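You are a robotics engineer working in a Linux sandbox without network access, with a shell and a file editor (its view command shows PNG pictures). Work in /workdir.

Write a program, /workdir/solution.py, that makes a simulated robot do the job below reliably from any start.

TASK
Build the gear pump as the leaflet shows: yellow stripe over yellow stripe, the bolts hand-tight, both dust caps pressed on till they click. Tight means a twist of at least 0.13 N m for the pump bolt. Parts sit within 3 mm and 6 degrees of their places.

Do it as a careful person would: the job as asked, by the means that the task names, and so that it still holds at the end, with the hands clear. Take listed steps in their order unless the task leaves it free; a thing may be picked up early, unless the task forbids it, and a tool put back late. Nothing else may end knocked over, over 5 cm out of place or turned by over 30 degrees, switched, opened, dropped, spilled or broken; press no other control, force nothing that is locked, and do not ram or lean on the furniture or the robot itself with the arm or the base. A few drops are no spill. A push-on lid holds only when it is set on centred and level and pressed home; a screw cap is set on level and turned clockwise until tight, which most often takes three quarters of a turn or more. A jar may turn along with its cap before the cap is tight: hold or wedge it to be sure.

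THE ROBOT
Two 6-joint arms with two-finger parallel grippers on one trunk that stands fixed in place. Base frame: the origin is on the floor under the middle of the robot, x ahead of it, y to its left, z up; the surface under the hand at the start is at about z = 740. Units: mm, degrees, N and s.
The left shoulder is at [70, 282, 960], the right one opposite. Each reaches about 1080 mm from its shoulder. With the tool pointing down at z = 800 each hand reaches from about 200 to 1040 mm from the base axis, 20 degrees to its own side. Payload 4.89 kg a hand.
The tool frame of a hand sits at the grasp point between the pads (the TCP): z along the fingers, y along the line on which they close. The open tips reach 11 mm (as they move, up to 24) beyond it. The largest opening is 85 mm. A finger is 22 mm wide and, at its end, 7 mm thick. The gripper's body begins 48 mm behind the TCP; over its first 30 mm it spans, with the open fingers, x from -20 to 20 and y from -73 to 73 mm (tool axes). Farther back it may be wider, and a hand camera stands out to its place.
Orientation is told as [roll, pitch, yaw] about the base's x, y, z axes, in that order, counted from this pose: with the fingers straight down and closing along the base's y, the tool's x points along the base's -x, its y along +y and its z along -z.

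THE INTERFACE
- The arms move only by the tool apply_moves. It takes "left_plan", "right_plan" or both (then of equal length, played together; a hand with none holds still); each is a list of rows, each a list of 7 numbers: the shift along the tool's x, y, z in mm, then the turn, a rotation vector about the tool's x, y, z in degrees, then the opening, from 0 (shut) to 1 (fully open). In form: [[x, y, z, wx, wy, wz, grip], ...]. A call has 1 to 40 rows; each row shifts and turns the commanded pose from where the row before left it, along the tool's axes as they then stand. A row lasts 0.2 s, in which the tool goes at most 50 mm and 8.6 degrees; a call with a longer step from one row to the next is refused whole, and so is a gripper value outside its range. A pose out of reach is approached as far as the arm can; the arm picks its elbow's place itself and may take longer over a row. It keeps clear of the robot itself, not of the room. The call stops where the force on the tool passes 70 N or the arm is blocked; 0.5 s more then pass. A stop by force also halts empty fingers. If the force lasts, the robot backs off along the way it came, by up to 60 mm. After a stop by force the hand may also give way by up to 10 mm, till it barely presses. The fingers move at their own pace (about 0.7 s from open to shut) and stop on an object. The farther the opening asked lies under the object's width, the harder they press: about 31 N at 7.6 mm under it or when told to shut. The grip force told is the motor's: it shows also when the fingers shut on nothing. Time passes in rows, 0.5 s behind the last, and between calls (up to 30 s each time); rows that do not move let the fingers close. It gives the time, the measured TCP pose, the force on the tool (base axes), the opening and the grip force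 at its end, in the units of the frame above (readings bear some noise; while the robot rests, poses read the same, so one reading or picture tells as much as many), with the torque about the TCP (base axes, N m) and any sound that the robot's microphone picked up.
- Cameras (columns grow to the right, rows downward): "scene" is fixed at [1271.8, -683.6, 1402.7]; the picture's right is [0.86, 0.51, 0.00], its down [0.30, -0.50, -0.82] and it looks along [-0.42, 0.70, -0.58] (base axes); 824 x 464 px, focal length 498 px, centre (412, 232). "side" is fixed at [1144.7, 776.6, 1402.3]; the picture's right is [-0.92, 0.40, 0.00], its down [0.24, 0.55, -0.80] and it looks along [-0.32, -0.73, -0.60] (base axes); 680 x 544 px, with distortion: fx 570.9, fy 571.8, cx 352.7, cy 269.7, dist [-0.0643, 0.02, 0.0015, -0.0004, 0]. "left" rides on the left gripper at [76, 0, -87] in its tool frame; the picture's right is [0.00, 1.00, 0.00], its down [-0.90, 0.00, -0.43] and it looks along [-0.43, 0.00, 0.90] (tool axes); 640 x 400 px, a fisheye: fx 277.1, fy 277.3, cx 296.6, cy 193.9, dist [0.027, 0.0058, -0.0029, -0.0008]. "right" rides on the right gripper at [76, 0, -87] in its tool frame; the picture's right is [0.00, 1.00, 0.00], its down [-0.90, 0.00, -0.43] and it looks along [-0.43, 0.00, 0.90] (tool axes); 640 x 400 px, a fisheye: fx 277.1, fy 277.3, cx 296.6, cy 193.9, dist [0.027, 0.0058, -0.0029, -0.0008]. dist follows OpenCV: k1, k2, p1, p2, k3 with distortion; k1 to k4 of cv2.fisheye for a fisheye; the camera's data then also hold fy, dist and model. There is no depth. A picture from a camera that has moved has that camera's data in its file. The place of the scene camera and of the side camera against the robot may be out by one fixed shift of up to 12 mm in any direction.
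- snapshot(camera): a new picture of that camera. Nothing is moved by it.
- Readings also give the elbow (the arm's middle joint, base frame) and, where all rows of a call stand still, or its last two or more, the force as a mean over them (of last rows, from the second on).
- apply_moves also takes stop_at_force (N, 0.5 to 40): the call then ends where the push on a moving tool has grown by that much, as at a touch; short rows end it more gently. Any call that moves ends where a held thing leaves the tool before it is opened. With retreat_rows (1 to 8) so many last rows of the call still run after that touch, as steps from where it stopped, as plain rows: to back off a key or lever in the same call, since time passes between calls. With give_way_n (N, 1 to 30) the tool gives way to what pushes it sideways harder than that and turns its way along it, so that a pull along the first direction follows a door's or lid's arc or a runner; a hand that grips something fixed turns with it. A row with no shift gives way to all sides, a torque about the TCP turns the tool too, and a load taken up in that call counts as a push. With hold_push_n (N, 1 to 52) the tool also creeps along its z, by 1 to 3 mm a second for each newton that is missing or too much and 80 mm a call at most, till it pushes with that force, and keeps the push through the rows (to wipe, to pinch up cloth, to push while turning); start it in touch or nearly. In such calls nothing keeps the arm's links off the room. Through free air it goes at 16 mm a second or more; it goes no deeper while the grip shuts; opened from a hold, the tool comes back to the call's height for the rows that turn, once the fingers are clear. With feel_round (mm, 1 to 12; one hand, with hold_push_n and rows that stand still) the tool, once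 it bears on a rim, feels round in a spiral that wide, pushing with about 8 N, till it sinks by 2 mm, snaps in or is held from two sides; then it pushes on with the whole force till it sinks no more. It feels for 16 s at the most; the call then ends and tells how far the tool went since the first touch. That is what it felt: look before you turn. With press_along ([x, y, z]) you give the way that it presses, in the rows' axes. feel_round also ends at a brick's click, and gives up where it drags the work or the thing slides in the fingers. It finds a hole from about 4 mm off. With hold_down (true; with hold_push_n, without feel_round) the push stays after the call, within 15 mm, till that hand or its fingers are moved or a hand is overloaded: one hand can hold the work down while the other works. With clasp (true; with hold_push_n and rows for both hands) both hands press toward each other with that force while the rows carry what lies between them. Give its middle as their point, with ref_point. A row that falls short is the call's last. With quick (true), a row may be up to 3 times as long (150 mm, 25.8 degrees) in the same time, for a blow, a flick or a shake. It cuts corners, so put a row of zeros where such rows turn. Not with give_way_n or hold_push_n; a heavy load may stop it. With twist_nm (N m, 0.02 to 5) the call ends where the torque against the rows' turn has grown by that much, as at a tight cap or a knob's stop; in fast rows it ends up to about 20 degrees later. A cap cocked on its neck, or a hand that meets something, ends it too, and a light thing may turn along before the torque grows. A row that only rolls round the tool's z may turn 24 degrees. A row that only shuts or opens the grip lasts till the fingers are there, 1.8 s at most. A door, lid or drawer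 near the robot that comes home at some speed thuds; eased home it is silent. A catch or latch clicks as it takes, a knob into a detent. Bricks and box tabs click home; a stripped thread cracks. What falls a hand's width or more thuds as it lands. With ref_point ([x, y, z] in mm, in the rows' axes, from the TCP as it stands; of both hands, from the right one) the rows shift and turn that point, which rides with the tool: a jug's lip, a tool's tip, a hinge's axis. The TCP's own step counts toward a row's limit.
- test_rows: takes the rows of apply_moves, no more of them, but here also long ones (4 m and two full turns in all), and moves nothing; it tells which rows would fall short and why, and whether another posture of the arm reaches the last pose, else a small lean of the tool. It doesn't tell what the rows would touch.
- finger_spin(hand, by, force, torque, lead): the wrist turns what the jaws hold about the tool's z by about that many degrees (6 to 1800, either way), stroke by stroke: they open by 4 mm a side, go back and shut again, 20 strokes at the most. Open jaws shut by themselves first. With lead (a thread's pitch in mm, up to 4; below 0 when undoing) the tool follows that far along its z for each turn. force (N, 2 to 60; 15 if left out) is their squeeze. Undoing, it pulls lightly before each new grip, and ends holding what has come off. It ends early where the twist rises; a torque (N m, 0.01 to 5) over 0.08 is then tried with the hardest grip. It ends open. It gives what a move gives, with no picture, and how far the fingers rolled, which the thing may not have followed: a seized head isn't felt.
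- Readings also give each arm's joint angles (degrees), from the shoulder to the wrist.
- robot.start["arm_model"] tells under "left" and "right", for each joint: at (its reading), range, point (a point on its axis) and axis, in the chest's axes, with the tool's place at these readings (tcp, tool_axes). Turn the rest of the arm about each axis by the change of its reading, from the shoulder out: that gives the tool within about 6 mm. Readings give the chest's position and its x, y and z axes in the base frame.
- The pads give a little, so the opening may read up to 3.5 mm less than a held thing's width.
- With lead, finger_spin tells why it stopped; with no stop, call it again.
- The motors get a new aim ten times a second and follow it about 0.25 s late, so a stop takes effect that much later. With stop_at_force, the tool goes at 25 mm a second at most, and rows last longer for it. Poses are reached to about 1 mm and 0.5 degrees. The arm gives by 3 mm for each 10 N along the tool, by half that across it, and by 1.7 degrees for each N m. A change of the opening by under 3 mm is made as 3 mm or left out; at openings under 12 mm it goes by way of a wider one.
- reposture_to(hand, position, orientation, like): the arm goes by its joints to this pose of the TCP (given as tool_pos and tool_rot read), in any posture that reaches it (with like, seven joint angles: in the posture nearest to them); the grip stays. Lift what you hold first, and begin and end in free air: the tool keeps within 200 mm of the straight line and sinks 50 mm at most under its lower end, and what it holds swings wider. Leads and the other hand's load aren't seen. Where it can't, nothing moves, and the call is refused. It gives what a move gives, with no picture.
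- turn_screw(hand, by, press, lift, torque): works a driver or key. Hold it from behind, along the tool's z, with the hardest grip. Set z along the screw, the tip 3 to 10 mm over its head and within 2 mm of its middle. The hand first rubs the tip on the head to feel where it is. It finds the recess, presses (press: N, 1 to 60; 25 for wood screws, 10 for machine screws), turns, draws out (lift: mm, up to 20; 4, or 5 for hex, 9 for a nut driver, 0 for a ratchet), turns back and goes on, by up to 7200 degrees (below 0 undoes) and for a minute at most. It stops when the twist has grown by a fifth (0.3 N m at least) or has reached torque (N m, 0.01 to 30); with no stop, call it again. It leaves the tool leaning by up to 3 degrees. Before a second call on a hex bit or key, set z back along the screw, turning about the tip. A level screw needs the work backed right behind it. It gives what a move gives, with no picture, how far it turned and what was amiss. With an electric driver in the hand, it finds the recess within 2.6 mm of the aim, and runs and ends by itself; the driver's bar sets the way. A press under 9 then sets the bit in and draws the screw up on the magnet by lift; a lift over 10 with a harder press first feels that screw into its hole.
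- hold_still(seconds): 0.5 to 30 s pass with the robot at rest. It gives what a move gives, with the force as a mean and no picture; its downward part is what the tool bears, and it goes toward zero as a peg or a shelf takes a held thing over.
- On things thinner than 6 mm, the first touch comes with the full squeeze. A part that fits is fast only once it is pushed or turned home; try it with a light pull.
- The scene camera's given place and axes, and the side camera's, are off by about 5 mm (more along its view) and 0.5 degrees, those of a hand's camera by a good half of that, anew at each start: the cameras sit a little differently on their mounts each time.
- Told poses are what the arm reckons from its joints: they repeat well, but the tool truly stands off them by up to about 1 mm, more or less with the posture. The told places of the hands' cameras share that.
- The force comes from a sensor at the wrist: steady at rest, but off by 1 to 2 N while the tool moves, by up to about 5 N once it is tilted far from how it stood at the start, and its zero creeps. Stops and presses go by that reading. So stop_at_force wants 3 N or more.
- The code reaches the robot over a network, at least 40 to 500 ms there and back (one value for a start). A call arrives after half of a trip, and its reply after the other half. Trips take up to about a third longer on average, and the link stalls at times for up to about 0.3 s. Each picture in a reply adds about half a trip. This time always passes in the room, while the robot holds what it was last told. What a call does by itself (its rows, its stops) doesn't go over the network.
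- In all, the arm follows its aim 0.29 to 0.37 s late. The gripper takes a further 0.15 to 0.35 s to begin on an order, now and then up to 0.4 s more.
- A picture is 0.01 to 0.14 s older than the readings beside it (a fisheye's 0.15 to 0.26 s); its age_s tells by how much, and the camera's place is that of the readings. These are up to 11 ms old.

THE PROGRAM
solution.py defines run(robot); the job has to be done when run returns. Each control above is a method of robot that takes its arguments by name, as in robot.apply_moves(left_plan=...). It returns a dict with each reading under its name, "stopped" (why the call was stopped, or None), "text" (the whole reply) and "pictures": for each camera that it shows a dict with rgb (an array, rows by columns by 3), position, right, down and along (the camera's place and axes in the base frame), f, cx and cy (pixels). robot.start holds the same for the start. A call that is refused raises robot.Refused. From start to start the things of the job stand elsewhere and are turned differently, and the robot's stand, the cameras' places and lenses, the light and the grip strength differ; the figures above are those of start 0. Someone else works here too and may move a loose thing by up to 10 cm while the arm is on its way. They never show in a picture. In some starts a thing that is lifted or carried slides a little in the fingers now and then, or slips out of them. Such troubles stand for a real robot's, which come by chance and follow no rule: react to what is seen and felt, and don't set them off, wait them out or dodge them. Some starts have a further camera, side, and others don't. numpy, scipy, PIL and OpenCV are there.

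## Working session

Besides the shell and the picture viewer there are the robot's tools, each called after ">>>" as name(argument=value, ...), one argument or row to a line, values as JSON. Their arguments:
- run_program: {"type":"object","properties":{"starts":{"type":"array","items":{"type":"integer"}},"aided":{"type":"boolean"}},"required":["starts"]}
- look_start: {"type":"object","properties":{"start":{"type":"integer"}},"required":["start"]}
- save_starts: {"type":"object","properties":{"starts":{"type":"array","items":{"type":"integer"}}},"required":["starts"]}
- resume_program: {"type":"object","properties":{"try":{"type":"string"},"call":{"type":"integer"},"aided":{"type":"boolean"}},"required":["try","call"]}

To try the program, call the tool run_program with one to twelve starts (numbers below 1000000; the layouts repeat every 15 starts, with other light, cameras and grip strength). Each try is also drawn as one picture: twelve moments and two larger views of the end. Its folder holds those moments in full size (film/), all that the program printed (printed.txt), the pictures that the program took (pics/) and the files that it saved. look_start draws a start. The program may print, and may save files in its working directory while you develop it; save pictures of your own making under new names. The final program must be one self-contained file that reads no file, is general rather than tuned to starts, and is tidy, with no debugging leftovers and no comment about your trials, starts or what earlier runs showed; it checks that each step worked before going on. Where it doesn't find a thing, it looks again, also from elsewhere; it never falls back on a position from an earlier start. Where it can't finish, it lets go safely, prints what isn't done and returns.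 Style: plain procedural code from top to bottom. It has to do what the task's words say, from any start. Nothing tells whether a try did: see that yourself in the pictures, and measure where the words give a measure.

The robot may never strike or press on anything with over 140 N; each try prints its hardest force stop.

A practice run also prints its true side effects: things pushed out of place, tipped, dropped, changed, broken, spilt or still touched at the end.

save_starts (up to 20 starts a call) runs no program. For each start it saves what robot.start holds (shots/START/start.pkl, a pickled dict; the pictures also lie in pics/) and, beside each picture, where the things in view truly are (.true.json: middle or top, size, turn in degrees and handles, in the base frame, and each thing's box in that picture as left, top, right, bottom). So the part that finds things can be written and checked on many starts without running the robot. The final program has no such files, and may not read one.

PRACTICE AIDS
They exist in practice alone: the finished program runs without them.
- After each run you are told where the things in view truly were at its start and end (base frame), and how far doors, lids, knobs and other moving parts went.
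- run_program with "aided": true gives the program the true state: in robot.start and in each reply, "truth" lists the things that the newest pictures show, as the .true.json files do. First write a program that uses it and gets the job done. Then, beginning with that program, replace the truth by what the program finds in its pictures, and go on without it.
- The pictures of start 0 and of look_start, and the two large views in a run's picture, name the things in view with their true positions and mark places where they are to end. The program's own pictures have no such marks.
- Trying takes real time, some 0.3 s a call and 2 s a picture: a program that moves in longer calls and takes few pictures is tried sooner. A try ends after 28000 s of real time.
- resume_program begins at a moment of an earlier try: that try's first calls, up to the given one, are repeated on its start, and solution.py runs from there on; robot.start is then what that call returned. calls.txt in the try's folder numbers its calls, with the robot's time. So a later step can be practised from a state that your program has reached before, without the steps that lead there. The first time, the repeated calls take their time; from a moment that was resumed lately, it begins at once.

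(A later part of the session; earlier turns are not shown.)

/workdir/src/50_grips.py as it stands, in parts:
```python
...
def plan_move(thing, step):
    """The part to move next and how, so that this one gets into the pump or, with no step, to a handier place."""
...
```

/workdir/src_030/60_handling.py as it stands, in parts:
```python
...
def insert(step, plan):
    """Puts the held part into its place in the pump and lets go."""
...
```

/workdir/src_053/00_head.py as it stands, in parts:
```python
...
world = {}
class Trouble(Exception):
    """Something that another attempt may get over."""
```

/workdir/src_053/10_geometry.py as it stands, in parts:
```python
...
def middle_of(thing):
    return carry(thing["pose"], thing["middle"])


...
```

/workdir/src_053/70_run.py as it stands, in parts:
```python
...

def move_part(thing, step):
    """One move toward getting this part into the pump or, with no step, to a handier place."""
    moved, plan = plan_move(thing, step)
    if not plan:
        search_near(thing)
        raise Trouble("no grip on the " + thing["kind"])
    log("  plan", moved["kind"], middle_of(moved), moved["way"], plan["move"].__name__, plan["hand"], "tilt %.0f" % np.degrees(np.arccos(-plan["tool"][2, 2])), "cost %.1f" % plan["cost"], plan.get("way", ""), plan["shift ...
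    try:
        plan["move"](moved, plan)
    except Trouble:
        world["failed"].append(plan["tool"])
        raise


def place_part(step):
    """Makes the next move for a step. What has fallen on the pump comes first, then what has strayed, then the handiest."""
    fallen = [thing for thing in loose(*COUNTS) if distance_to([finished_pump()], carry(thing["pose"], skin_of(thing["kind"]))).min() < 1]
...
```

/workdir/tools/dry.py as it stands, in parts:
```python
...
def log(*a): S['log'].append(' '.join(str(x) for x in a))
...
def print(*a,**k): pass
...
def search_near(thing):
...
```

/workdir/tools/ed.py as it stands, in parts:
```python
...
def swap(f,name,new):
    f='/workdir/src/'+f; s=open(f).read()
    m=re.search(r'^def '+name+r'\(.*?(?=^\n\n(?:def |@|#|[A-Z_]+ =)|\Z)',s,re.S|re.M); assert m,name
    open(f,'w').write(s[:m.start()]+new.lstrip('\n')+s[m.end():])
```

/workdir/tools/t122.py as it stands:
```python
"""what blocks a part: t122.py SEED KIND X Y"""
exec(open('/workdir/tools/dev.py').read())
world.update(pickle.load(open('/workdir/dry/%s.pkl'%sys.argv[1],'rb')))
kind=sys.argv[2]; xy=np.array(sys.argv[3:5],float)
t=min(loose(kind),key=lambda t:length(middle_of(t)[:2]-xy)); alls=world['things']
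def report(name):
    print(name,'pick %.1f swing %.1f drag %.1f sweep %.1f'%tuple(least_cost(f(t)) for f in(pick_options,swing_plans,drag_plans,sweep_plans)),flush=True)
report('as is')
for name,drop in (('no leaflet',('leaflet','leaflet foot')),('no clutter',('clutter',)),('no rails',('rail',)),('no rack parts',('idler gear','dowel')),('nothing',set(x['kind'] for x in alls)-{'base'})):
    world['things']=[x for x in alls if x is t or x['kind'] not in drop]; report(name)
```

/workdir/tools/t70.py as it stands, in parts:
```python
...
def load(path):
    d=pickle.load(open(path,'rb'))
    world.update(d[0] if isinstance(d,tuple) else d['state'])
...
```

```bash
cd /workdir && for d in 051_start161 051_start164 054_start191 054_start194 054_start196; do echo == $d; grep -E "  plan|STEP|step" runs/$d/log.txt | head -8 | cut -c1-150; done; cat tools/ed.py; cat build.py; cat tools/lint.py
```

```text
== 051_start161
 105    218 STEP -1 bushing cpu 28
 143    301   plan cover [1030.57   41.69  761.  ] upright drag left tilt 39 cost 6.7  [-51.96  30.     0.  ]
 171    401   plan bushing [1035.77 -102.82  750.  ] upright slide_leaflet right tilt 35 cost 6.5  [-0.02 32.   -0.  ]
 183    449 STEP 0 bushing cpu 77
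 183    449   plan bushing [ 905.26 -125.26  750.  ] upright fit right tilt 10 cost 2.1  [860.01 -15.64 789.78]
 205    493 STEP 1 bushing cpu 79
 205    493   plan bushing [1035.77 -102.82  750.  ] upright fit right tilt 52 cost 4.1  [859.93  15.36 789.78]
 227    540 STEP 2 dowel cpu 81
== 051_start164
 105    226 STEP -1 bushing cpu 27
 105    226   plan bolt [1003.95   26.42  747.78] lying slide_leaflet left tilt 35 cost 14.0  [   2.02 -149.99    0.  ]
 116    277   plan bolt [1003.95   26.42  747.78] lying fetch left tilt 32 cost 4.9 lying [587.09 469.   744.6 ]
 134    331 STEP 0 bushing cpu 58
 134    331   plan bushing [ 870.68 -196.38  750.  ] upright fit right tilt 10 cost 1.8  [860.1  -15.52 789.43]
 157    388 STEP 1 bushing cpu 62
 157    388   plan bushing [ 939.64 -193.94  750.  ] upright fit right tilt 20 cost 2.0  [860.14  15.48 789.43]
 180    441 STEP 2 dowel cpu 65
== 054_start191
 105    215 STEP -1 bushing cpu 28
 105    215   plan cover [1031.83   41.56  761.  ] upright drag left tilt 39 cost 6.5  [-51.96  30.     0.  ]
 132    310   plan bushing [1035.13 -102.58  750.  ] upright slide_leaflet right tilt 45 cost 6.6  [-0. 32.  0.]
 144    358 STEP 0 bushing cpu 72
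 144    358   plan bushing [770.08 -17.16 750.  ] upright fit right tilt 10 cost 1.5  [859.68 -15.63 790.2 ]
 167    407 STEP 1 bushing cpu 77
 167    407   plan bushing [664.96 -66.99 750.  ] upright fit right tilt 20 cost 1.8  [859.7   15.37 790.2 ]
 189    450 STEP 2 dowel cpu 81
== 054_start194
 105    210 STEP -1 bushing cpu 27
 105    210   plan bolt [1006.2    26.39  747.78] lying slide_leaflet left tilt 35 cost 14.1  [   1.87 -149.99    0.  ]
 116    260   plan bolt [1006.2    26.39  747.78] lying fetch left tilt 32 cost 5.0 lying [587.09 469.   744.6 ]
 133    310   plan bushing [1045.11 -240.99  750.  ] upright slide_leaflet right tilt 15 cost 5.2  [  2.13 180.74  -0.  ]
 146    368 STEP 0 bushing cpu 69
 146    368   plan bushing [ 870.95 -196.52  750.  ] upright fit right tilt 10 cost 1.6  [860.16 -15.75 789.86]
 168    411 STEP 1 bushing cpu 72
 168    411   plan bushing [ 939.99 -193.98  750.  ] upright fit right tilt 20 cost 2.0  [860.12  15.25 789.86]
== 054_start196
 105    229 STEP -1 bushing cpu 27
 124    278   plan housing [1085.49  162.45  751.  ] upright slide_leaflet left tilt 35 cost 12.6  [ -0.21 -32.     0.  ]
 135    316   plan bolt [995.41  43.27 747.78] lying fetch left tilt 32 cost 5.4 lying [612.09 469.   744.6 ]
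 139    336   plan bushing [970.28 -18.43 750.  ] upright fetch right tilt 36 cost 4.9 upright [ 620. -325.  740.]
 156    395   plan bolt [994.29  43.44 747.78] lying swing_round left tilt 33 cost 11.0  [962.16  54.84 744.6 ]
 187    484   plan bolt [794.11 -44.3  747.78] lying fetch left tilt 32 cost 5.4 lying [601.   432.91 744.6 ]
 203    536   plan bolt [992.23  33.47 747.78] lying fetch left tilt 30 cost 7.5 lying [839.   382.91 744.6 ]
 219    586 STEP 0 bushing cpu 113
def sub(f,a,b,n=1):
    f=f if '/' in f else '/workdir/src/'+f
    s=open(f).read(); assert s.count(a)>=1,(f,a); assert n==0 or s.count(a)==n,(f,a,s.count(a)); open(f,'w').write(s.replace(a,b))
import re
def swap(f,name,new):
    f='/workdir/src/'+f; s=open(f).read()
    m=re.search(r'^def '+name+r'\(.*?(?=^\n\n(?:def |@|#|[A-Z_]+ =)|\Z)',s,re.S|re.M); assert m,name
    open(f,'w').write(s[:m.start()]+new.lstrip('\n')+s[m.end():])
"""python build.py [final]: concatenates src into solution.py"""
import glob, sys
text = "".join(open(f).read() for f in sorted(glob.glob("/workdir/src/[0-9]*.py")))
if "final" in sys.argv:
    text = "".join(line for line in text.splitlines(True) if not line.rstrip().endswith("# DEV"))
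else:
    text += open("/workdir/tools/devhooks.py").read()
compile(text, "solution.py", "exec")
open("/workdir/solution.py", "w").write(text)
print(len(text.splitlines()), "lines")
import ast, builtins, collections, sys
src = open('/workdir/solution.py').read()
tree = ast.parse(src)
loads = collections.Counter(n.id for n in ast.walk(tree) if isinstance(n, ast.Name) and isinstance(n.ctx, ast.Load))
top = set()
for n in tree.body:
    if isinstance(n, ast.FunctionDef): top.add(n.name)
    elif isinstance(n, ast.ClassDef): top.add(n.name)
    elif isinstance(n, (ast.Import, ast.ImportFrom)): top |= {a.asname or a.name for a in n.names}
    elif isinstance(n, ast.Assign): top |= {m.id for t in n.targets for m in ast.walk(t) if isinstance(m, ast.Name)}
print('unused top', sorted(t for t in top if not loads[t]))
for f in tree.body:
    if isinstance(f, ast.FunctionDef):
        stores = {m.id for m in ast.walk(f) if isinstance(m, ast.Name) and isinstance(m.ctx, ast.Store)}
        args = {a.arg for m in ast.walk(f) if isinstance(m, ast.arguments) for a in m.args + ([m.vararg] if m.vararg else []) + ([m.kwarg] if m.kwarg else [])}
        inner = {m.name for m in ast.walk(f) if isinstance(m, (ast.FunctionDef, ast.ExceptHandler)) and m is not f and m.name}
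        used = {m.id for m in ast.walk(f) if isinstance(m, ast.Name) and isinstance(m.ctx, ast.Load)}
        un = (stores | args | inner) - used - {'_'}
        if un: print('unused in', f.name, un)
        und = used - stores - args - inner - top - set(dir(builtins))
        if und: print('UNDEFINED in', f.name, und)
        sh = (stores | args) & top
        if sh: print('shadows in', f.name, sh)
print('longest line', max(map(len, src.splitlines())), 'over 150:', sum(len(l) > 150 for l in src.splitlines()))
```

```bash
cd /workdir && python - <<'EOF'
import sys; sys.path.insert(0,'tools')
from ed import *
swap('70_run.py','move_part','''def move_part(thing, step):
    """One move toward getting this part into the pump or, with no step, to a handier place. Sliding the leaflet only prepares it."""
    for _ in range(2):
        moved, plan = plan_move(thing, step)
        if not plan:
            search_near(thing)
            raise Trouble("no grip on the " + thing["kind"])
        log("  plan", moved["kind"], middle_of(moved), moved["way"], plan["move"].__name__, plan["hand"], "tilt %.0f" % np.degrees(np.arccos(-plan["tool"][2, 2])), "cost %.1f" % plan["cost"], plan.get("way", ""), plan["shift"] if "shift" in plan else plan["to"][:3, 3])  # DEV
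        try:
            plan["move"](moved, plan)
        except Trouble:
            world["failed"].append(plan["tool"])
            raise
        if plan["move"] != slide_leaflet:
            return
''')
EOF
diff src/70_run.py src_053/70_run.py; cat tools/dev.py | head -30
(FRESH=1 python tools/dry.py 1011 1; FRESH=1 python tools/dry.py 1046 1) > dry/a1.out 2>&1 &
(FRESH=1 python tools/dry.py 1042 1; FRESH=1 python tools/dry.py 1053 1) > dry/a2.out 2>&1 &
wait; cat dry/a1.out dry/a2.out
```

```text
48,61c48,58
<     """One move toward getting this part into the pump or, with no step, to a handier place. Sliding the leaflet only prepares it."""
<     for _ in range(2):
<         moved, plan = plan_move(thing, step)
<         if not plan:
<             search_near(thing)
<             raise Trouble("no grip on the " + thing["kind"])
<         log("  plan", moved["kind"], middle_of(moved), moved["way"], plan["move"].__name__, plan["hand"], "tilt %.0f" % np.degrees(np.arccos(-plan["tool"][2, 2])), "cost %.1f" % plan["cost"], plan.get("way", ""), plan["shift"] if "shift" in plan else plan["to"][:3, 3])  # DEV
<         try:
<             plan["move"](moved, plan)
<         except Trouble:
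<             world["failed"].append(plan["tool"])
<             raise
<         if plan["move"] != slide_leaflet:
<             return
---
>     """One move toward getting this part into the pump or, with no step, to a handier place."""
>     moved, plan = plan_move(thing, step)
>     if not plan:
>         search_near(thing)
>         raise Trouble("no grip on the " + thing["kind"])
>     log("  plan", moved["kind"], middle_of(moved), moved["way"], plan["move"].__name__, plan["hand"], "tilt %.0f" % np.degrees(np.arccos(-plan["tool"][2, 2])), "cost %.1f" % plan["cost"], plan.get("way", ""), plan["shift"] if "shift" in plan else plan["to"][:3, 3])  # DEV
>     try:
>         plan["move"](moved, plan)
>     except Trouble:
>         world["failed"].append(plan["tool"])
>         raise
"""offline access to the program's parts"""
import glob, json, os, sys, pickle, time
import numpy as np, cv2
np.set_printoptions(precision=2,suppress=True,linewidth=150)
sys.path.insert(0,'/workdir/tools')
from sheet import sheet
for f in sorted(glob.glob('/workdir/src/[0-9]*.py')): exec(compile(open(f).read(),f,'exec'))
world.update(mount={'left':np.eye(4),'right':np.eye(4)},things=[],held=None,busy=None,sounds='',pump={});world['ruled out']=[];world['failed']=[]
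def log(*a): print(*a)
def keep_view(*a): pass
NOM=np.eye(4); NOM[:3]=np.array([[0,1,0],[-.9030,0,-.4297],[-.4297,0,.9030],[76.2,0,-86.9]]).T
def loadview(path,width=85):
    c=json.load(open(path.replace('.png','.json'))); c['rgb']=cv2.imread(path)[:,:,::-1].copy()
    T=np.eye(4); T[:3]=np.array([c[k] for k in ('right','down','along','position')]).T
    v=make_view('left' if 'left' in path else 'right',c,T@np.linalg.inv(NOM),width); v['raw']=c['rgb']; v['path']=path
    return v
def overlay(view,items,scale=5,size=None,px=200):
    uv=np.vstack([project(view,carry(p,o[:,:3])) for p,o in items]); c=(uv.min(0)+uv.max(0))/2
    h=size or int((uv.max(0)-uv.min(0)).max()/2+8); scale=scale if size else px/h
    M=np.array([[scale,0,-(c[0]-h)*scale],[0,scale,-(c[1]-h)*scale]])
    im=cv2.warpAffine(np.ascontiguousarray(view['raw'][:,:,::-1]),M,(int(2*h*scale),int(2*h*scale)),flags=cv2.INTER_CUBIC)
    for q in uv@M[:,:2].T+M[:,2]: cv2.circle(im,(int(round(q[0])),int(round(q[1]))),1,(255,0,255),-1)
    return im
NAMES={'bronze bushing':'bushing','dowel pin':'dowel','gear housing':'housing','pump cover':'cover','blue dust cap':'blue cap','red dust cap':'red cap','pump bolt':'bolt'}
def truths(s):
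    return [dict(t,name=NAMES.get(t['name'],t['name'])) for t in json.load(open(f'/workdir/shots/{s%15}/pics/000_scene.true.json'))['things']]
def upgrade():
    for t in world["things"]:
        if t["kind"] == "base":
            t["pieces"] = PIECES["base"]
1011 051_start158 ok plans 24 events 0 cpu 118 []
1046 051_start157 ok plans 24 events 0 cpu 127 []
1042 054_start201 ok plans 28 events 0 cpu 155 []
1053 051_start164 ok plans 24 events 0 cpu 121 []
```

```bash
cd /workdir && python - <<'EOF'
import pickle, numpy as np
maps,rows=pickle.load(open('data/layouts.pkl','rb'))
for k,v in rows.items():
    v=np.array(v,float)
    r=np.minimum(np.hypot(v[:,3]-60,v[:,4]-420),np.hypot(v[:,3]-60,v[:,4]+420))
    o=np.argsort(-r)[:5]
    print(k,len(v),[(int(v[i,0]),int(v[i,3]),int(v[i,4]),int(r[i])) for i in o])
EOF
python tools/t122.py 1047 bolt 1092 184
```

```text
housing 15 [(1, 1085, 162, 1057), (6, 1053, -92, 1046), (7, 981, 1, 1011), (8, 1008, -70, 1010), (3, 1034, 165, 1007)]
cover 15 [(5, 1118, -300, 1065), (11, 1031, 41, 1042), (4, 1061, -323, 1006), (13, 1026, -332, 970), (2, 1008, -453, 949)]
red cap 15 [(12, 886, 197, 855), (11, 896, 270, 849), (5, 846, -193, 818), (0, 758, -10, 809), (10, 802, -108, 805)]
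blue cap 15 [(10, 982, 81, 982), (7, 924, 100, 921), (8, 879, 49, 899), (11, 833, 157, 816), (2, 858, -332, 803)]
bushing 60 [(3, 1102, -199, 1066), (11, 1035, -102, 1025), (5, 1044, 180, 1012), (12, 990, 39, 1005), (9, 982, -19, 1005)]
bolt 60 [(14, 1006, 26, 1024), (5, 1011, 82, 1009), (1, 995, 43, 1008), (4, 988, 31, 1005), (10, 1015, -121, 1001)]
drive gear 15 [(3, 896, -50, 913), (7, 916, -182, 888), (1, 909, -224, 871), (8, 894, -249, 851), (11, 844, -154, 828)]
as is pick inf swing inf drag inf sweep inf
no leaflet pick inf swing inf drag inf sweep inf
no clutter pick inf swing inf drag inf sweep inf
no rails pick inf swing inf drag inf sweep inf
no rack parts pick inf swing inf drag inf sweep inf
nothing pick inf swing 8.4 drag 12.6 sweep 10.6
```

```bash
cd /workdir && python build.py final && python tools/lint.py && grep -nE "#" solution.py | grep -v -- "-----" | cut -c1-170; grep -nE "open\(|pickle|truth|DEV|print\(" solution.py | cut -c1-150; head -30 solution.py
```

```text
2279 lines
unused top ['run']
longest line 150 over 150: 0
29:# Logarithms of red over green, blue over green and brightness, each relative to the bench mat.
57:# Each shape stands on z = 0 as in the finished pump; the holes are in its first piece, a cap's from below.
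94:# The leaflet's steps: the part, the place of its foot in the base's frame, and the height at which it first meets a guide.
105:# The width by which an upright part is held, and how far down it the fingertips may reach.
288:# The first joint is kept from swinging outward, since the room beside the robot is not mapped.
1332:# How a plate is turned upright, a quarter at a time.
2134:        print("Trouble:", trouble)
2140:            print("Trouble:", trouble)
2278:            print("Stopped:", trouble)
2279:    print("Not done: " + ", ".join(step[0] for step in world["steps"]) if world["steps"] else "The pump is built.")
"""Builds the gear pump as its leaflet shows. Units: mm, degrees, N.

The hands' cameras map the bench and are calibrated on the pump's base. Each part is then
looked at closely, gripped, set down and gripped anew where reach asks for it, worked into
its place under a light push, and checked by touch.
"""
import functools
import itertools

import cv2
import numpy as np
from scipy import ndimage
from scipy.spatial.transform import Rotation

BENCH = 740.0
SIDE = {"left": 1, "right": -1}
DOWN = np.diag([-1.0, 1.0, -1.0, 1.0])
UP = np.array([0.0, 0.0, 1.0])

world = {}


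class Trouble(Exception):
    """Something that another attempt may get over."""


# ---------------------------------------------------------------- the kit

# Logarithms of red over green, blue over green and brightness, each relative to the bench mat.
COLOURS = {"mat": (0, 0, 0), "orange": (0.61, -0.2, 0), "slate": (0.08, 0.23, 0.2), "wood": (0.38, -0.2, 0.2),
```

```bash
cd /workdir && cat src/40_survey.py | grep -v "# DEV"
```

```text
# ---------------------------------------------------------------- mapping the bench

def named(*kinds):
    return [thing for thing in world["things"] if thing["kind"] in kinds]


def fitted_part(step):
    return next((thing for thing in world["things"] if thing["fitted"] == step), None)


def survey():
    """Views of the whole bench from high above it, from other places each time."""
    inward, world["surveys"] = 20 * (world["surveys"] % 3), world["surveys"] + 1
    tour = [(560, 500, 1060, 0, 0), (420, 435, 1060, 0, 0), (660, 140, 1060, 0, 0), (800, 140, 1040, 0, 0), (830, 420, 1040, 0, 0),
            (850, 400, 1030, 12, 90), (900, 380, 1000, 25, 160), (870, 150, 1000, 25, 170)]
    views = []
    for (hand, side), (x, y, z, lean, yaw) in itertools.product(SIDE.items(), tour):
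        travel(hand, frame((x - inward, side * (y - inward), z + inward / 2), (0, -lean, 0)) @ pointing(-side * yaw, 0))
        views.append(look(hand))
    return views


def stands_over(thing, point, piece=0, margin=0.0):
    """Whether a point lies over one of a level thing's pieces."""
    local, piece = carry(inverse(thing["pose"]), point), thing["pieces"][piece]
    return (abs(local - piece["middle"])[:2] < piece["half"][:2] + margin).all()


def make_rest(way="upright", floor=BENCH, on=None):
    """A way to rest at some height: on the bench, on another thing, or sunk into a hole of that."""
    return {"way": way, "floor": floor, "on": on, "sunk": top_of(on) - floor if on else 0.0}


def candidate(kind, rest, pose, score):
    """A thing as it was matched; what lies on the bench may rest on the base's foot plate."""
    if rest["floor"] == BENCH and kind in COUNTS:
        ends = carry(pose, [(0, 0, 3), (0, 0, 0.85 * height_of(kind))])
        low, high = (FOOT_PLATE * any(stands_over(base, end, 1) for base in named("base")) for end in ends)
        pose = raised(turned(pose, np.degrees((high - low) / length(ends[1] - ends[0])) * np.cross(pose[:3, 2], UP), ends[0]), low)
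    return dict(make_thing(kind, pose), score=score, **rest)


def ruled_out(thing):
    return any((other["kind"], other["way"]) == (thing["kind"], thing["way"]) and length(middle_of(other) - middle_of(thing)) < 6
               for other in world["ruled out"])


def can_be(thing, neighbours):
    """Whether a thing could rest so: well on its support, not inside another, and not where the fingers found nothing."""
    axis = carry(thing["pose"], thing["middle"] + np.linspace(0.1, 0.45, 5)[:, None] * height_of(thing["kind"]) * UP)
    low, high = world["bench"]
    return (((axis[:, :2] > low + 30) & (axis[:, :2] < high - 30)).all() and distance_to(neighbours, axis).min() > 0
            and (not thing["on"] or stands_over(thing["on"], middle_of(thing), 0, -16 if thing["sunk"] else 2))
            and not any(stands_over(other, axis[0], 0, 30) for other in named("clutter"))
            and not any(stands_over(other, axis[0]) for other in named("leaflet foot")) and not ruled_out(thing))


def add_found(chart, kind, rest):
    """Adds the best matches to the map, till the kit's count is reached, and takes them out of the chart."""
    found = []
    for score, pose in matches(chart, kind, rest["way"], rest["floor"])[:60]:
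        thing = candidate(kind, rest, pose, score)
        if len(named(kind)) < COUNTS.get(kind, 1) and can_be(thing, world["things"]):
            world["things"].append(thing)
            found.append(thing)
    blank_out(chart, found)
    return found


def carve(views, places):
    """Steps of boxes, the lowest first, that enclose what stands on these places: it ends where a view shows the mat behind."""
    chart, pieces = make_chart(views, places.min(0) - 10, places.max(0) + 10, 2), []
    layers = [ndimage.binary_opening(layer(chart, "no mat", BENCH + z) > 0.6, iterations=2) for z in range(6, 250, 6)]
    tops = 6 * np.cumprod(layers, 0).sum(0)
    low, high = np.full(2, np.inf), np.full(2, -np.inf)
    for z in range(tops.max(), 0, -6):
        solid = chart["places"][tops >= z]
        if ((solid < low) | (solid > high)).any():
            low, high = np.minimum(low, solid.min(0)), np.maximum(high, solid.max(0))
            pieces.insert(0, slab(None, *(high - low), 0, z + 3, 1, (low + high) / 2))
    return pieces


def add_clutter(chart, views):
    """Whatever else covers a good patch of the mat is an obstacle, unless it may be a plate that is still missing."""
    seen = sum(weight for _, weight in laid_views(chart, BENCH + 2)) > 0.05
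    places = np.dstack([chart["places"], np.full(seen.shape, BENCH + 2)])
    low, high = world["bench"]
    unknown = seen & (layer(chart, "mat", BENCH + 2) < 0.35) & (distance_to(world["things"], places) > 20)
    unknown &= ((chart["places"] > low + 10) & (chart["places"] < high - 10)).all(-1)
    patches, count = ndimage.label(ndimage.binary_opening(unknown, np.ones((7, 7))))
    for index in range(1, count + 1):
        pieces = carve(views, chart["places"][patches == index])
        if pieces and (2 * pieces[-1]["half"][2] > 70 or len(named(*PLATES)) == len(PLATES)):
            world["things"].append(make_thing("clutter", flat(0, 0, BENCH), pieces))


def add_leaflet(chart, views):
    """The leaflet's foot hides the mat all over its size, and the leaflet faces the bench's middle."""
    grid, feet = [(x, y, 0) for x in range(-190, 191, 20) for y in range(-80, 81, 20)], []
    for score, pose in matches(chart, "leaflet foot", "upright", BENCH):
        hidden = layer(dict(chart, places=carry(pose, grid)[None, :, :2], layers={}), "no mat", BENCH + 6).mean()
        pose = pose @ flat(0, 0, 0, 180 * ((world["bench"].mean(0) - pose[:2, 3]) @ pose[:2, 1] > 0))
        feet.append(candidate("leaflet foot", make_rest(), pose, score * hidden ** 4))
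    feet = sorted((foot for foot in feet if can_be(foot, [])), key=lambda foot: -foot["score"])[:4]
    fits = [fit_resting(make_thing("leaflet", foot["pose"] @ frame(*LEAFLET_ON_FOOT)), views, [], 4, spans=(6, 4, 3, 2)) for foot in feet]
    if not fits:
        raise Trouble("the leaflet is not to be seen")
    pose = fits[np.argmax([foot["score"] * share for foot, (_, share) in zip(feet, fits)])][0]
    world["things"] += [make_thing("leaflet foot", pose @ inverse(frame(*LEAFLET_ON_FOOT))), dict(make_thing("leaflet", pose), home=pose[:3, 3])]


def map_large_things(views):
    """Begins the map anew with the bench and room for a rail along its edges, the leaflet, the base, the racks, the plates and the clutter."""
    coarse = make_chart(views, (320, -820), (1380, 820), 6)
    patches = ndimage.label(ndimage.binary_opening(layer(coarse, "mat", BENCH + 2) > 0.4, iterations=2))[0]
    mat = coarse["places"][patches == 1 + np.argmax(np.bincount(patches.ravel(), minlength=2)[1:])]
    if len(mat) < 1000:
        raise Trouble("the bench is not to be seen")
    world["bench"], world["things"] = np.percentile(mat, (0.5, 99.5), axis=0), []
    add_leaflet(coarse, views)
    chart = make_chart(views, *world["bench"], 2.5)
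    blank_out(chart, world["things"])
    for kind in ("base", "low rack", "tall rack", *PLATES):
        for thing in add_found(chart, kind, make_rest(floor=BENCH + SHELVES.get(kind, 0))):
            thing["pose"] = fit_resting(thing, views, others(thing), 5)[0]
    for plate in named("wear plate"):
        world["things"].append(make_thing("plate stand", raised(plate["pose"], -SHELVES["wear plate"])))
    if not named("base"):
        raise Trouble("the pump's base is not to be seen")
    blank_out(coarse, world["things"])
    add_clutter(coarse, views)
    world["things"] += [make_thing("rail", flat(x, 0, BENCH), [slab(None, 70, 1800, 0, 88)]) for x in world["bench"][:, 0] + (-45, 45)]


def map_small_things(views):
    """Adds the small parts, as they stand in the rack or on the bench."""
    for rack in named("tall rack"):
        chart = make_chart(views, middle_of(rack)[:2] - 115, middle_of(rack)[:2] + 115, 1.5)
        for kind in ("idler gear", "dowel"):
            add_found(chart, kind, make_rest("upright", BENCH + SHELVES[kind], rack))
    chart = make_chart(views, *world["bench"], 2.5)
    blank_out(chart, world["things"])
    for kind in ("red cap", "blue cap", "bushing", "bolt", "drive gear"):
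        for thing in add_found(chart, kind, make_rest("lying" if kind == "bolt" else "upright")):
            thing["pose"] = fit_resting(thing, views, others(thing), 2, spans=(3, 2, 1.5))[0]


# ---------------------------------------------------------------- calibration

def varied_poses(hand, point, count):
    """Tool poses that show a point from sides, heights and parts of the picture as unlike as can be."""
    settings = np.array(list(itertools.product(range(0, 360, 30), (-30, -12, 0, 25), (-45, 0, 45), (62, 90, 135))), float)
    poses = np.array([shifted(pointing(yaw, tilt), point) @ frame((-10, aside, -far)) for yaw, tilt, aside, far in settings])
    able = strain(hand, poses, 85, obstacles(hand)) < 1.5
    if able.sum() < count:
        raise Trouble("the pump's base is out of reach")
    settings, poses = settings[able], poses[able]
    traits = np.c_[poses[:, :3, 0], 2 * poses[:, :2, 2], settings[:, 2] / 90, settings[:, 3] / 70]
    chosen = [0]
    while len(chosen) < count:
        chosen.append(np.argmax(length(traits[:, None] - traits[chosen]).min(1)))
    return sorted(poses[chosen], key=lambda pose: joints_for(hand, pose)[5])


def fit_mount(base, views):
    """Fits the camera's seat on the hand and the base's pose together. Gives how well they suit, and both."""
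    mount, pose = np.eye(4), base["pose"]

    def scene(numbers):
        seat = mount @ frame(numbers[:3], numbers[3:6])
        return [(dict(view, mount=seat), pose @ flat(*numbers[6:])) for view in views]

    for spread, spans in ((6, (14, 10, 7, 5)), (4, (5, 4, 3, 2, 1.5, 1.5))):
        numbers, share = fit_edges(base, scene, [spread] * 3 + [0.4] * 3 + [spread, spread, 1, 2], spans)
        view, pose = scene(numbers)[0]
        mount = view["mount"]
    return share, mount, pose


def stripe_evidence(pose, views):
    """Above 0 where the views show the yellow stripe on the front of a base with this pose."""
    points = carry(pose, [(STRIPE_X + x, -29, z) for x in (-2, 0, 2) for z in (48, 52, 56)])
    total = 0.0
    for view in views:
        pixels, facing = project(view, points), unit(eye_of(view) - points[4]) @ -pose[:3, 1]
        total += max(facing - 0.12, 0) * (sample(view["free"], pixels) * (likeness(sample(view["rgb"], pixels), "yellow") - 0.1)).mean()
    return total


def calibrate():
    """Each hand looks at the base from many sides, to learn where its camera sits and where the pump stands."""
    base, views = named("base")[0], []
    for hand in ("right", "left"):
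        own = []
        for pose in varied_poses(hand, carry(base["pose"], (0, 0, 62)), 8):
            travel(hand, pose)
            own.append(look(hand))
        fits = [fit_mount(dict(base, pose=shifted(base["pose"], shift)), own) for shift in [0 * UP, *ring(8, 5)]]
        share, world["mount"][hand], world["pump"][hand] = max(fits, key=lambda one: one[0])
        if share < 0.7:
            raise Trouble("the cameras could not be calibrated")
        base["pose"], views = world["pump"][hand], views + own
    half_turn = flat(0, 0, 0, 180)
    if stripe_evidence(base["pose"] @ half_turn, views) > stripe_evidence(base["pose"], views):
        world["pump"] = {hand: pose @ half_turn for hand, pose in world["pump"].items()}


def learn_the_bench():
    """Maps the bench roughly, calibrates the cameras, and maps it again. Gives True when that has worked."""
    world["things"] = [make_thing("unknown", flat(850, 0, BENCH), [slab(None, 800, 1600, 0, 215)])]
    views = survey()
    map_large_things(views)
    world["things"].append(make_thing("unknown", flat(850, 0, BENCH), [slab(None, 800, 1600, 0, 100)]))
    calibrate()
    for rack in named("tall rack"):
        views += [view for x in (-45, 45) for view in looks_at(carry(rack["pose"], (x, 0, 70)), 110, 1)]
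    map_large_things(views)
    named("base")[0]["pose"] = world["pump"]["left"]
    map_small_things(views)
    return True


# ---------------------------------------------------------------- looking closely

def stands_out(kind, on):
    colours = PIECES[kind][0]["colour"], on["pieces"][0]["colour"] or "wood"
    return length(np.subtract(*(COLOURS[colour] for colour in colours))) > 0.42


def rests_of(kind):
    """All the ways in which a loose part may rest."""
    ways = ["upright"] + ["lying"] * (kind not in PLATES) + ["upside down"] * (kind in CAPS)
    tops = named("base", "tall rack", "low rack", "plate stand", *PLATES)
    tops += [make_thing("foot plate", base["pose"], base["pieces"][1:2]) for base in named("base")]
    rests = [make_rest(way) for way in ways]
    rests += [make_rest(way, top_of(on), on) for on in tops for way in ways if stands_out(kind, on)]
    return rests + [make_rest("upright", BENCH + SHELVES[kind], rack) for rack in named("tall rack") if kind in SHELVES and kind not in PLATES]


def judge(guess, views, neighbours, **freedom):
    """Fits a resting part to the views, and notes how well its colours and its outline then suit them."""
    pose, share = fit_resting(guess, views, neighbours, **freedom)
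    colours = evidence(dict(guess, pose=pose), views, neighbours)
    if guess["sunk"] and PIECES[guess["kind"]][0]["colour"] == "grey":
        colours = max(colours, 0.25)
    return dict(guess, pose=pose, share=share, merit=share * colours)


def let_lean(guess, views, neighbours):
    """The guess itself or, where that suits the views clearly better, the same part leaning on something."""
    skin, best, fixed = skin_of(guess["kind"]), guess, [other for other in neighbours if other["kind"] not in COUNTS or other["fitted"]]
    turns = np.outer((0, 11, -11), np.cross(UP, guess["pose"][:3, 2])) if guess["way"] == "lying" else [0 * UP, *ring(11, 4, yaw_of(guess["pose"]))]
    for turn in turns if guess["way"] == "lying" or guess["kind"] in PLATES and not guess["fitted"] else []:
        pose = turned(guess["pose"], turn, middle_of(guess))
        pose = raised(pose, guess["floor"] - carry(pose, skin)[:, 2].min())
        leaning = judge(dict(guess, pose=pose), views, neighbours, lift=3.0, spans=(8, 5, 3, 2, 1.5))
        points = carry(leaning["pose"], skin)
        depth = -min(points[:, 2].min() - BENCH, distance_to(fixed, points).min(), 0)
        differs = abs(points - carry(guess["pose"], skin))[:, 2].max() > 3
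        if differs and depth < 2.5 and leaning["share"] > guess["share"] + 0.08 and leaning["merit"] > best["merit"]:
            best = dict(leaning, pose=raised(leaning["pose"], depth))
    return best


def seated_guesses(kind):
    """A part of this kind in each seat of the pump that is due for one and empty."""
    steps = itertools.takewhile(lambda step: step[0] == kind, world["steps"])
    return [dict(make_thing(kind, seat_pose(world["busy"], step)), way="upright", floor=BENCH + step[1][2], on=None,
                 sunk=step[2] - step[1][2], score=0.0, fitted=step) for step in steps if not fitted_part(step)]


def guesses_for(kind, rests, views, middle, reach, neighbours):
    """Where within reach of a place the views may show a part of this kind, the likeliest first."""
    guesses = []
    for (floor, _), alike in itertools.groupby(rests, lambda rest: (rest["floor"], id(rest["on"]))):
        alike, low, high = list(alike), middle[:2] - reach, middle[:2] + reach
        if alike[0]["on"]:
            corners = carry(alike[0]["on"]["pose"], alike[0]["on"]["corners"])[:, :2]
            low, high = np.maximum(low, corners.min(0) - 40), np.minimum(high, corners.max(0) + 40)
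        if (high - low).min() < 50:
            continue
        chart = make_chart(views, low, high, 1.5 if (high - low).max() < 300 else 2.5)
        blank_out(chart, [other for other in neighbours if top_of(other) > floor + alike[0]["sunk"] + 1])
        for rest in alike:
            found = [candidate(kind, rest, pose, score) for score, pose in matches(chart, kind, rest["way"], floor)[:60]]
            found = [guess for guess in found if can_be(guess, neighbours)][:2 if rest["on"] else 5]
            if rest["way"] == "lying" or kind == "cover":
                found += [dict(guess, pose=end_for_end(guess)) for guess in found]
            guesses += [judge(guess, views, neighbours) for guess in found]
    return sorted(guesses, key=lambda guess: -guess["merit"])


def tumbled_guesses(kind, views, middle, reach, neighbours):
    """Where a plate may have come to rest any way up: on the bench, against something, or on top of the pump."""
    base, found, guesses = named("base")[0], [], []
    turns = [(0, 0, 0)] + [tuple(angle * axis) for angle in np.arange(22.5, 181 if kind == "cover" else 91, 22.5) for axis in np.eye(3)[:2]]
    for place, extent, floors, most in ((middle, reach, [0], 180), (middle_of(base), 130, (24, 48, 72, 96), 45)):
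        chart = make_chart(views, place[:2] - extent, place[:2] + extent, 4.0)
        for floor, turn in itertools.product(floors, [turn for turn in turns if max(turn) <= most]):
            alike = [dict(make_thing(kind, pose), score=score, **make_rest(way_of(pose)))
                     for score, pose in matches(chart, kind, turn, BENCH + floor)[:20]]
            found += [guess for guess in alike if can_be(guess, neighbours)][:2]
    for first in sorted(found, key=lambda guess: -guess["score"])[:24]:
        other = first["pose"] @ flat(0, 0, 0, 180) if first["way"] == "upright" else turned(first["pose"], 180 * UP, carry(first["pose"], 14 * UP))
        for pose in (first["pose"], other)[:1 + (kind == "cover")]:
            guess = judge(dict(first, pose=pose), views, neighbours, spread=5, lift=5, spans=(10, 7, 5, 3, 2, 1.5))
            low = carry(guess["pose"], skin_of(kind))[:, 2].min()
            if low > BENCH - 3 and can_be(guess, neighbours):
                perch = {"on": base, "sunk": max(BENCH + 114 - low, 1)} if low > BENCH + FOOT_PLATE + 3 else {}
                guesses.append(dict(guess, pose=raised(guess["pose"], max(BENCH - low, 0)), floor=max(low, BENCH), **perch))
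    return guesses


def all_guesses(kind, views, middle, reach):
    """The same for every way to rest, in the pump too."""
    seated = [judge(guess, views, world["things"], spread=0.7) for guess in seated_guesses(kind)
              if (abs(middle_of(guess)[:2] - middle[:2]) < reach).all() and not ruled_out(guess)]
    neighbours = [other for other in world["things"] if kind not in PLATES or other["fitted"] or other["kind"] not in SMALL]
    guesses = guesses_for(kind, rests_of(kind), views, middle, reach, neighbours)
    if kind in PLATES and not any(guess["merit"] > 0.3 and guess["share"] > 0.7 for guess in seated + guesses):
        guesses += tumbled_guesses(kind, views, middle, reach + 50, neighbours)
    return seated + [guess for guess in guesses if all(length(middle_of(guess) - middle_of(other)) > 4 for other in seated)]


def spot(thing, view):
    """Follows a part in a close view, also where it has been pushed aside. Gives whether it shows."""
    neighbours, middle = others(thing), middle_of(thing)
    best = judge(thing, [view], neighbours)
    tumbled = thing["kind"] in PLATES and thing["way"] != "upright"
    if not thing["on"] and not (tumbled and best["merit"] > 0.17):
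        for guess in guesses_for(thing["kind"], [make_rest(thing["way"], thing["floor"])], [view], middle, 130, neighbours)[:1]:
            rival = guess["share"] > best["share"] or length(middle_of(guess) - middle) > 25
            best = guess if rival and guess["merit"] > max(1.2 * best["merit"], 0.17) else best
    shows = best["merit"] > 0.12 or best["share"] > 0.8
    if shows:
        thing["pose"] = best["pose"]
    return shows


def likeliest(guesses):
    return sorted(guesses, key=lambda guess: -guess["merit"] - 0.3 * guess["score"] + 0.06 * bool(guess["on"]))


def best_guess(first, views):
    """What close views make of the place of a first guess."""
    guesses = likeliest(all_guesses(first["kind"], views, middle_of(first), 70))[:4]
    guesses += [] if first["fitted"] else [judge(first, views, world["things"])]
    return max((let_lean(guess, views, world["things"]) for guess in guesses), key=lambda guess: guess["merit"], default=first)


def looks_round(guess, distance):
    """Views of a guessed part from three sides, with the arm kept clear of it."""
    world["things"].append(dict(guess, kind="unknown"))
    try:
        return looks_at(middle_of(guess), distance, 3)
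    finally:
        world["things"] = others(*named("unknown"))


def confirm(guesses, count, least):
    """Looks at so many of the likeliest places from three sides each, and maps the part where it shows best. Gives it, or None."""
    places, finds = [], []
    for guess in likeliest(guesses):
        place = middle_of(guess)
        if len(places) < count and all(length(place - other) > 30 for other in places) and all(find["merit"] < 0.16 for find in finds):
            places.append(place)
            views = looks_round(guess, 90)
            best = best_guess(guess, views)
            finds += [dict(best, confirmed=True)] if best["merit"] > least and best["share"] > 0.42 else []
    found = max(finds, key=lambda find: find["merit"], default=None)
    world["things"] += [found] if found else []
    return found


def search_everywhere(kind):
    """Looks for a part all over the bench, from other places each time. Gives it, or None."""
    places = [(x, y, BENCH) for y in (-300, 0, 300) for x in (720, 960)] + ring(60, 5)[world["surveys"] % 5]
    views = survey() + [view for place in places for view in looks_at(place, 200, 1)]
    middle = world["bench"].mean(0)
    found = confirm(all_guesses(kind, views, middle, world["bench"][1] - middle), 6, 0.08)
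    if not found:
        world["ruled out"] = []
    return found


def search_near(thing):
    """Takes a part off the map, and looks for it round its last place, then farther off. Gives it, or None."""
    kind, middle = thing["kind"], middle_of(thing)
    world["things"] = others(thing)
    return confirm(all_guesses(kind, looks_round(thing, 200), middle, 260), 3, 0.16) or search_everywhere(kind)
```

```bash
cd /workdir && cp solution.py old/solution_055.py && rm -rf src_055 && cp -r src src_055
```

```text
(no output)
```

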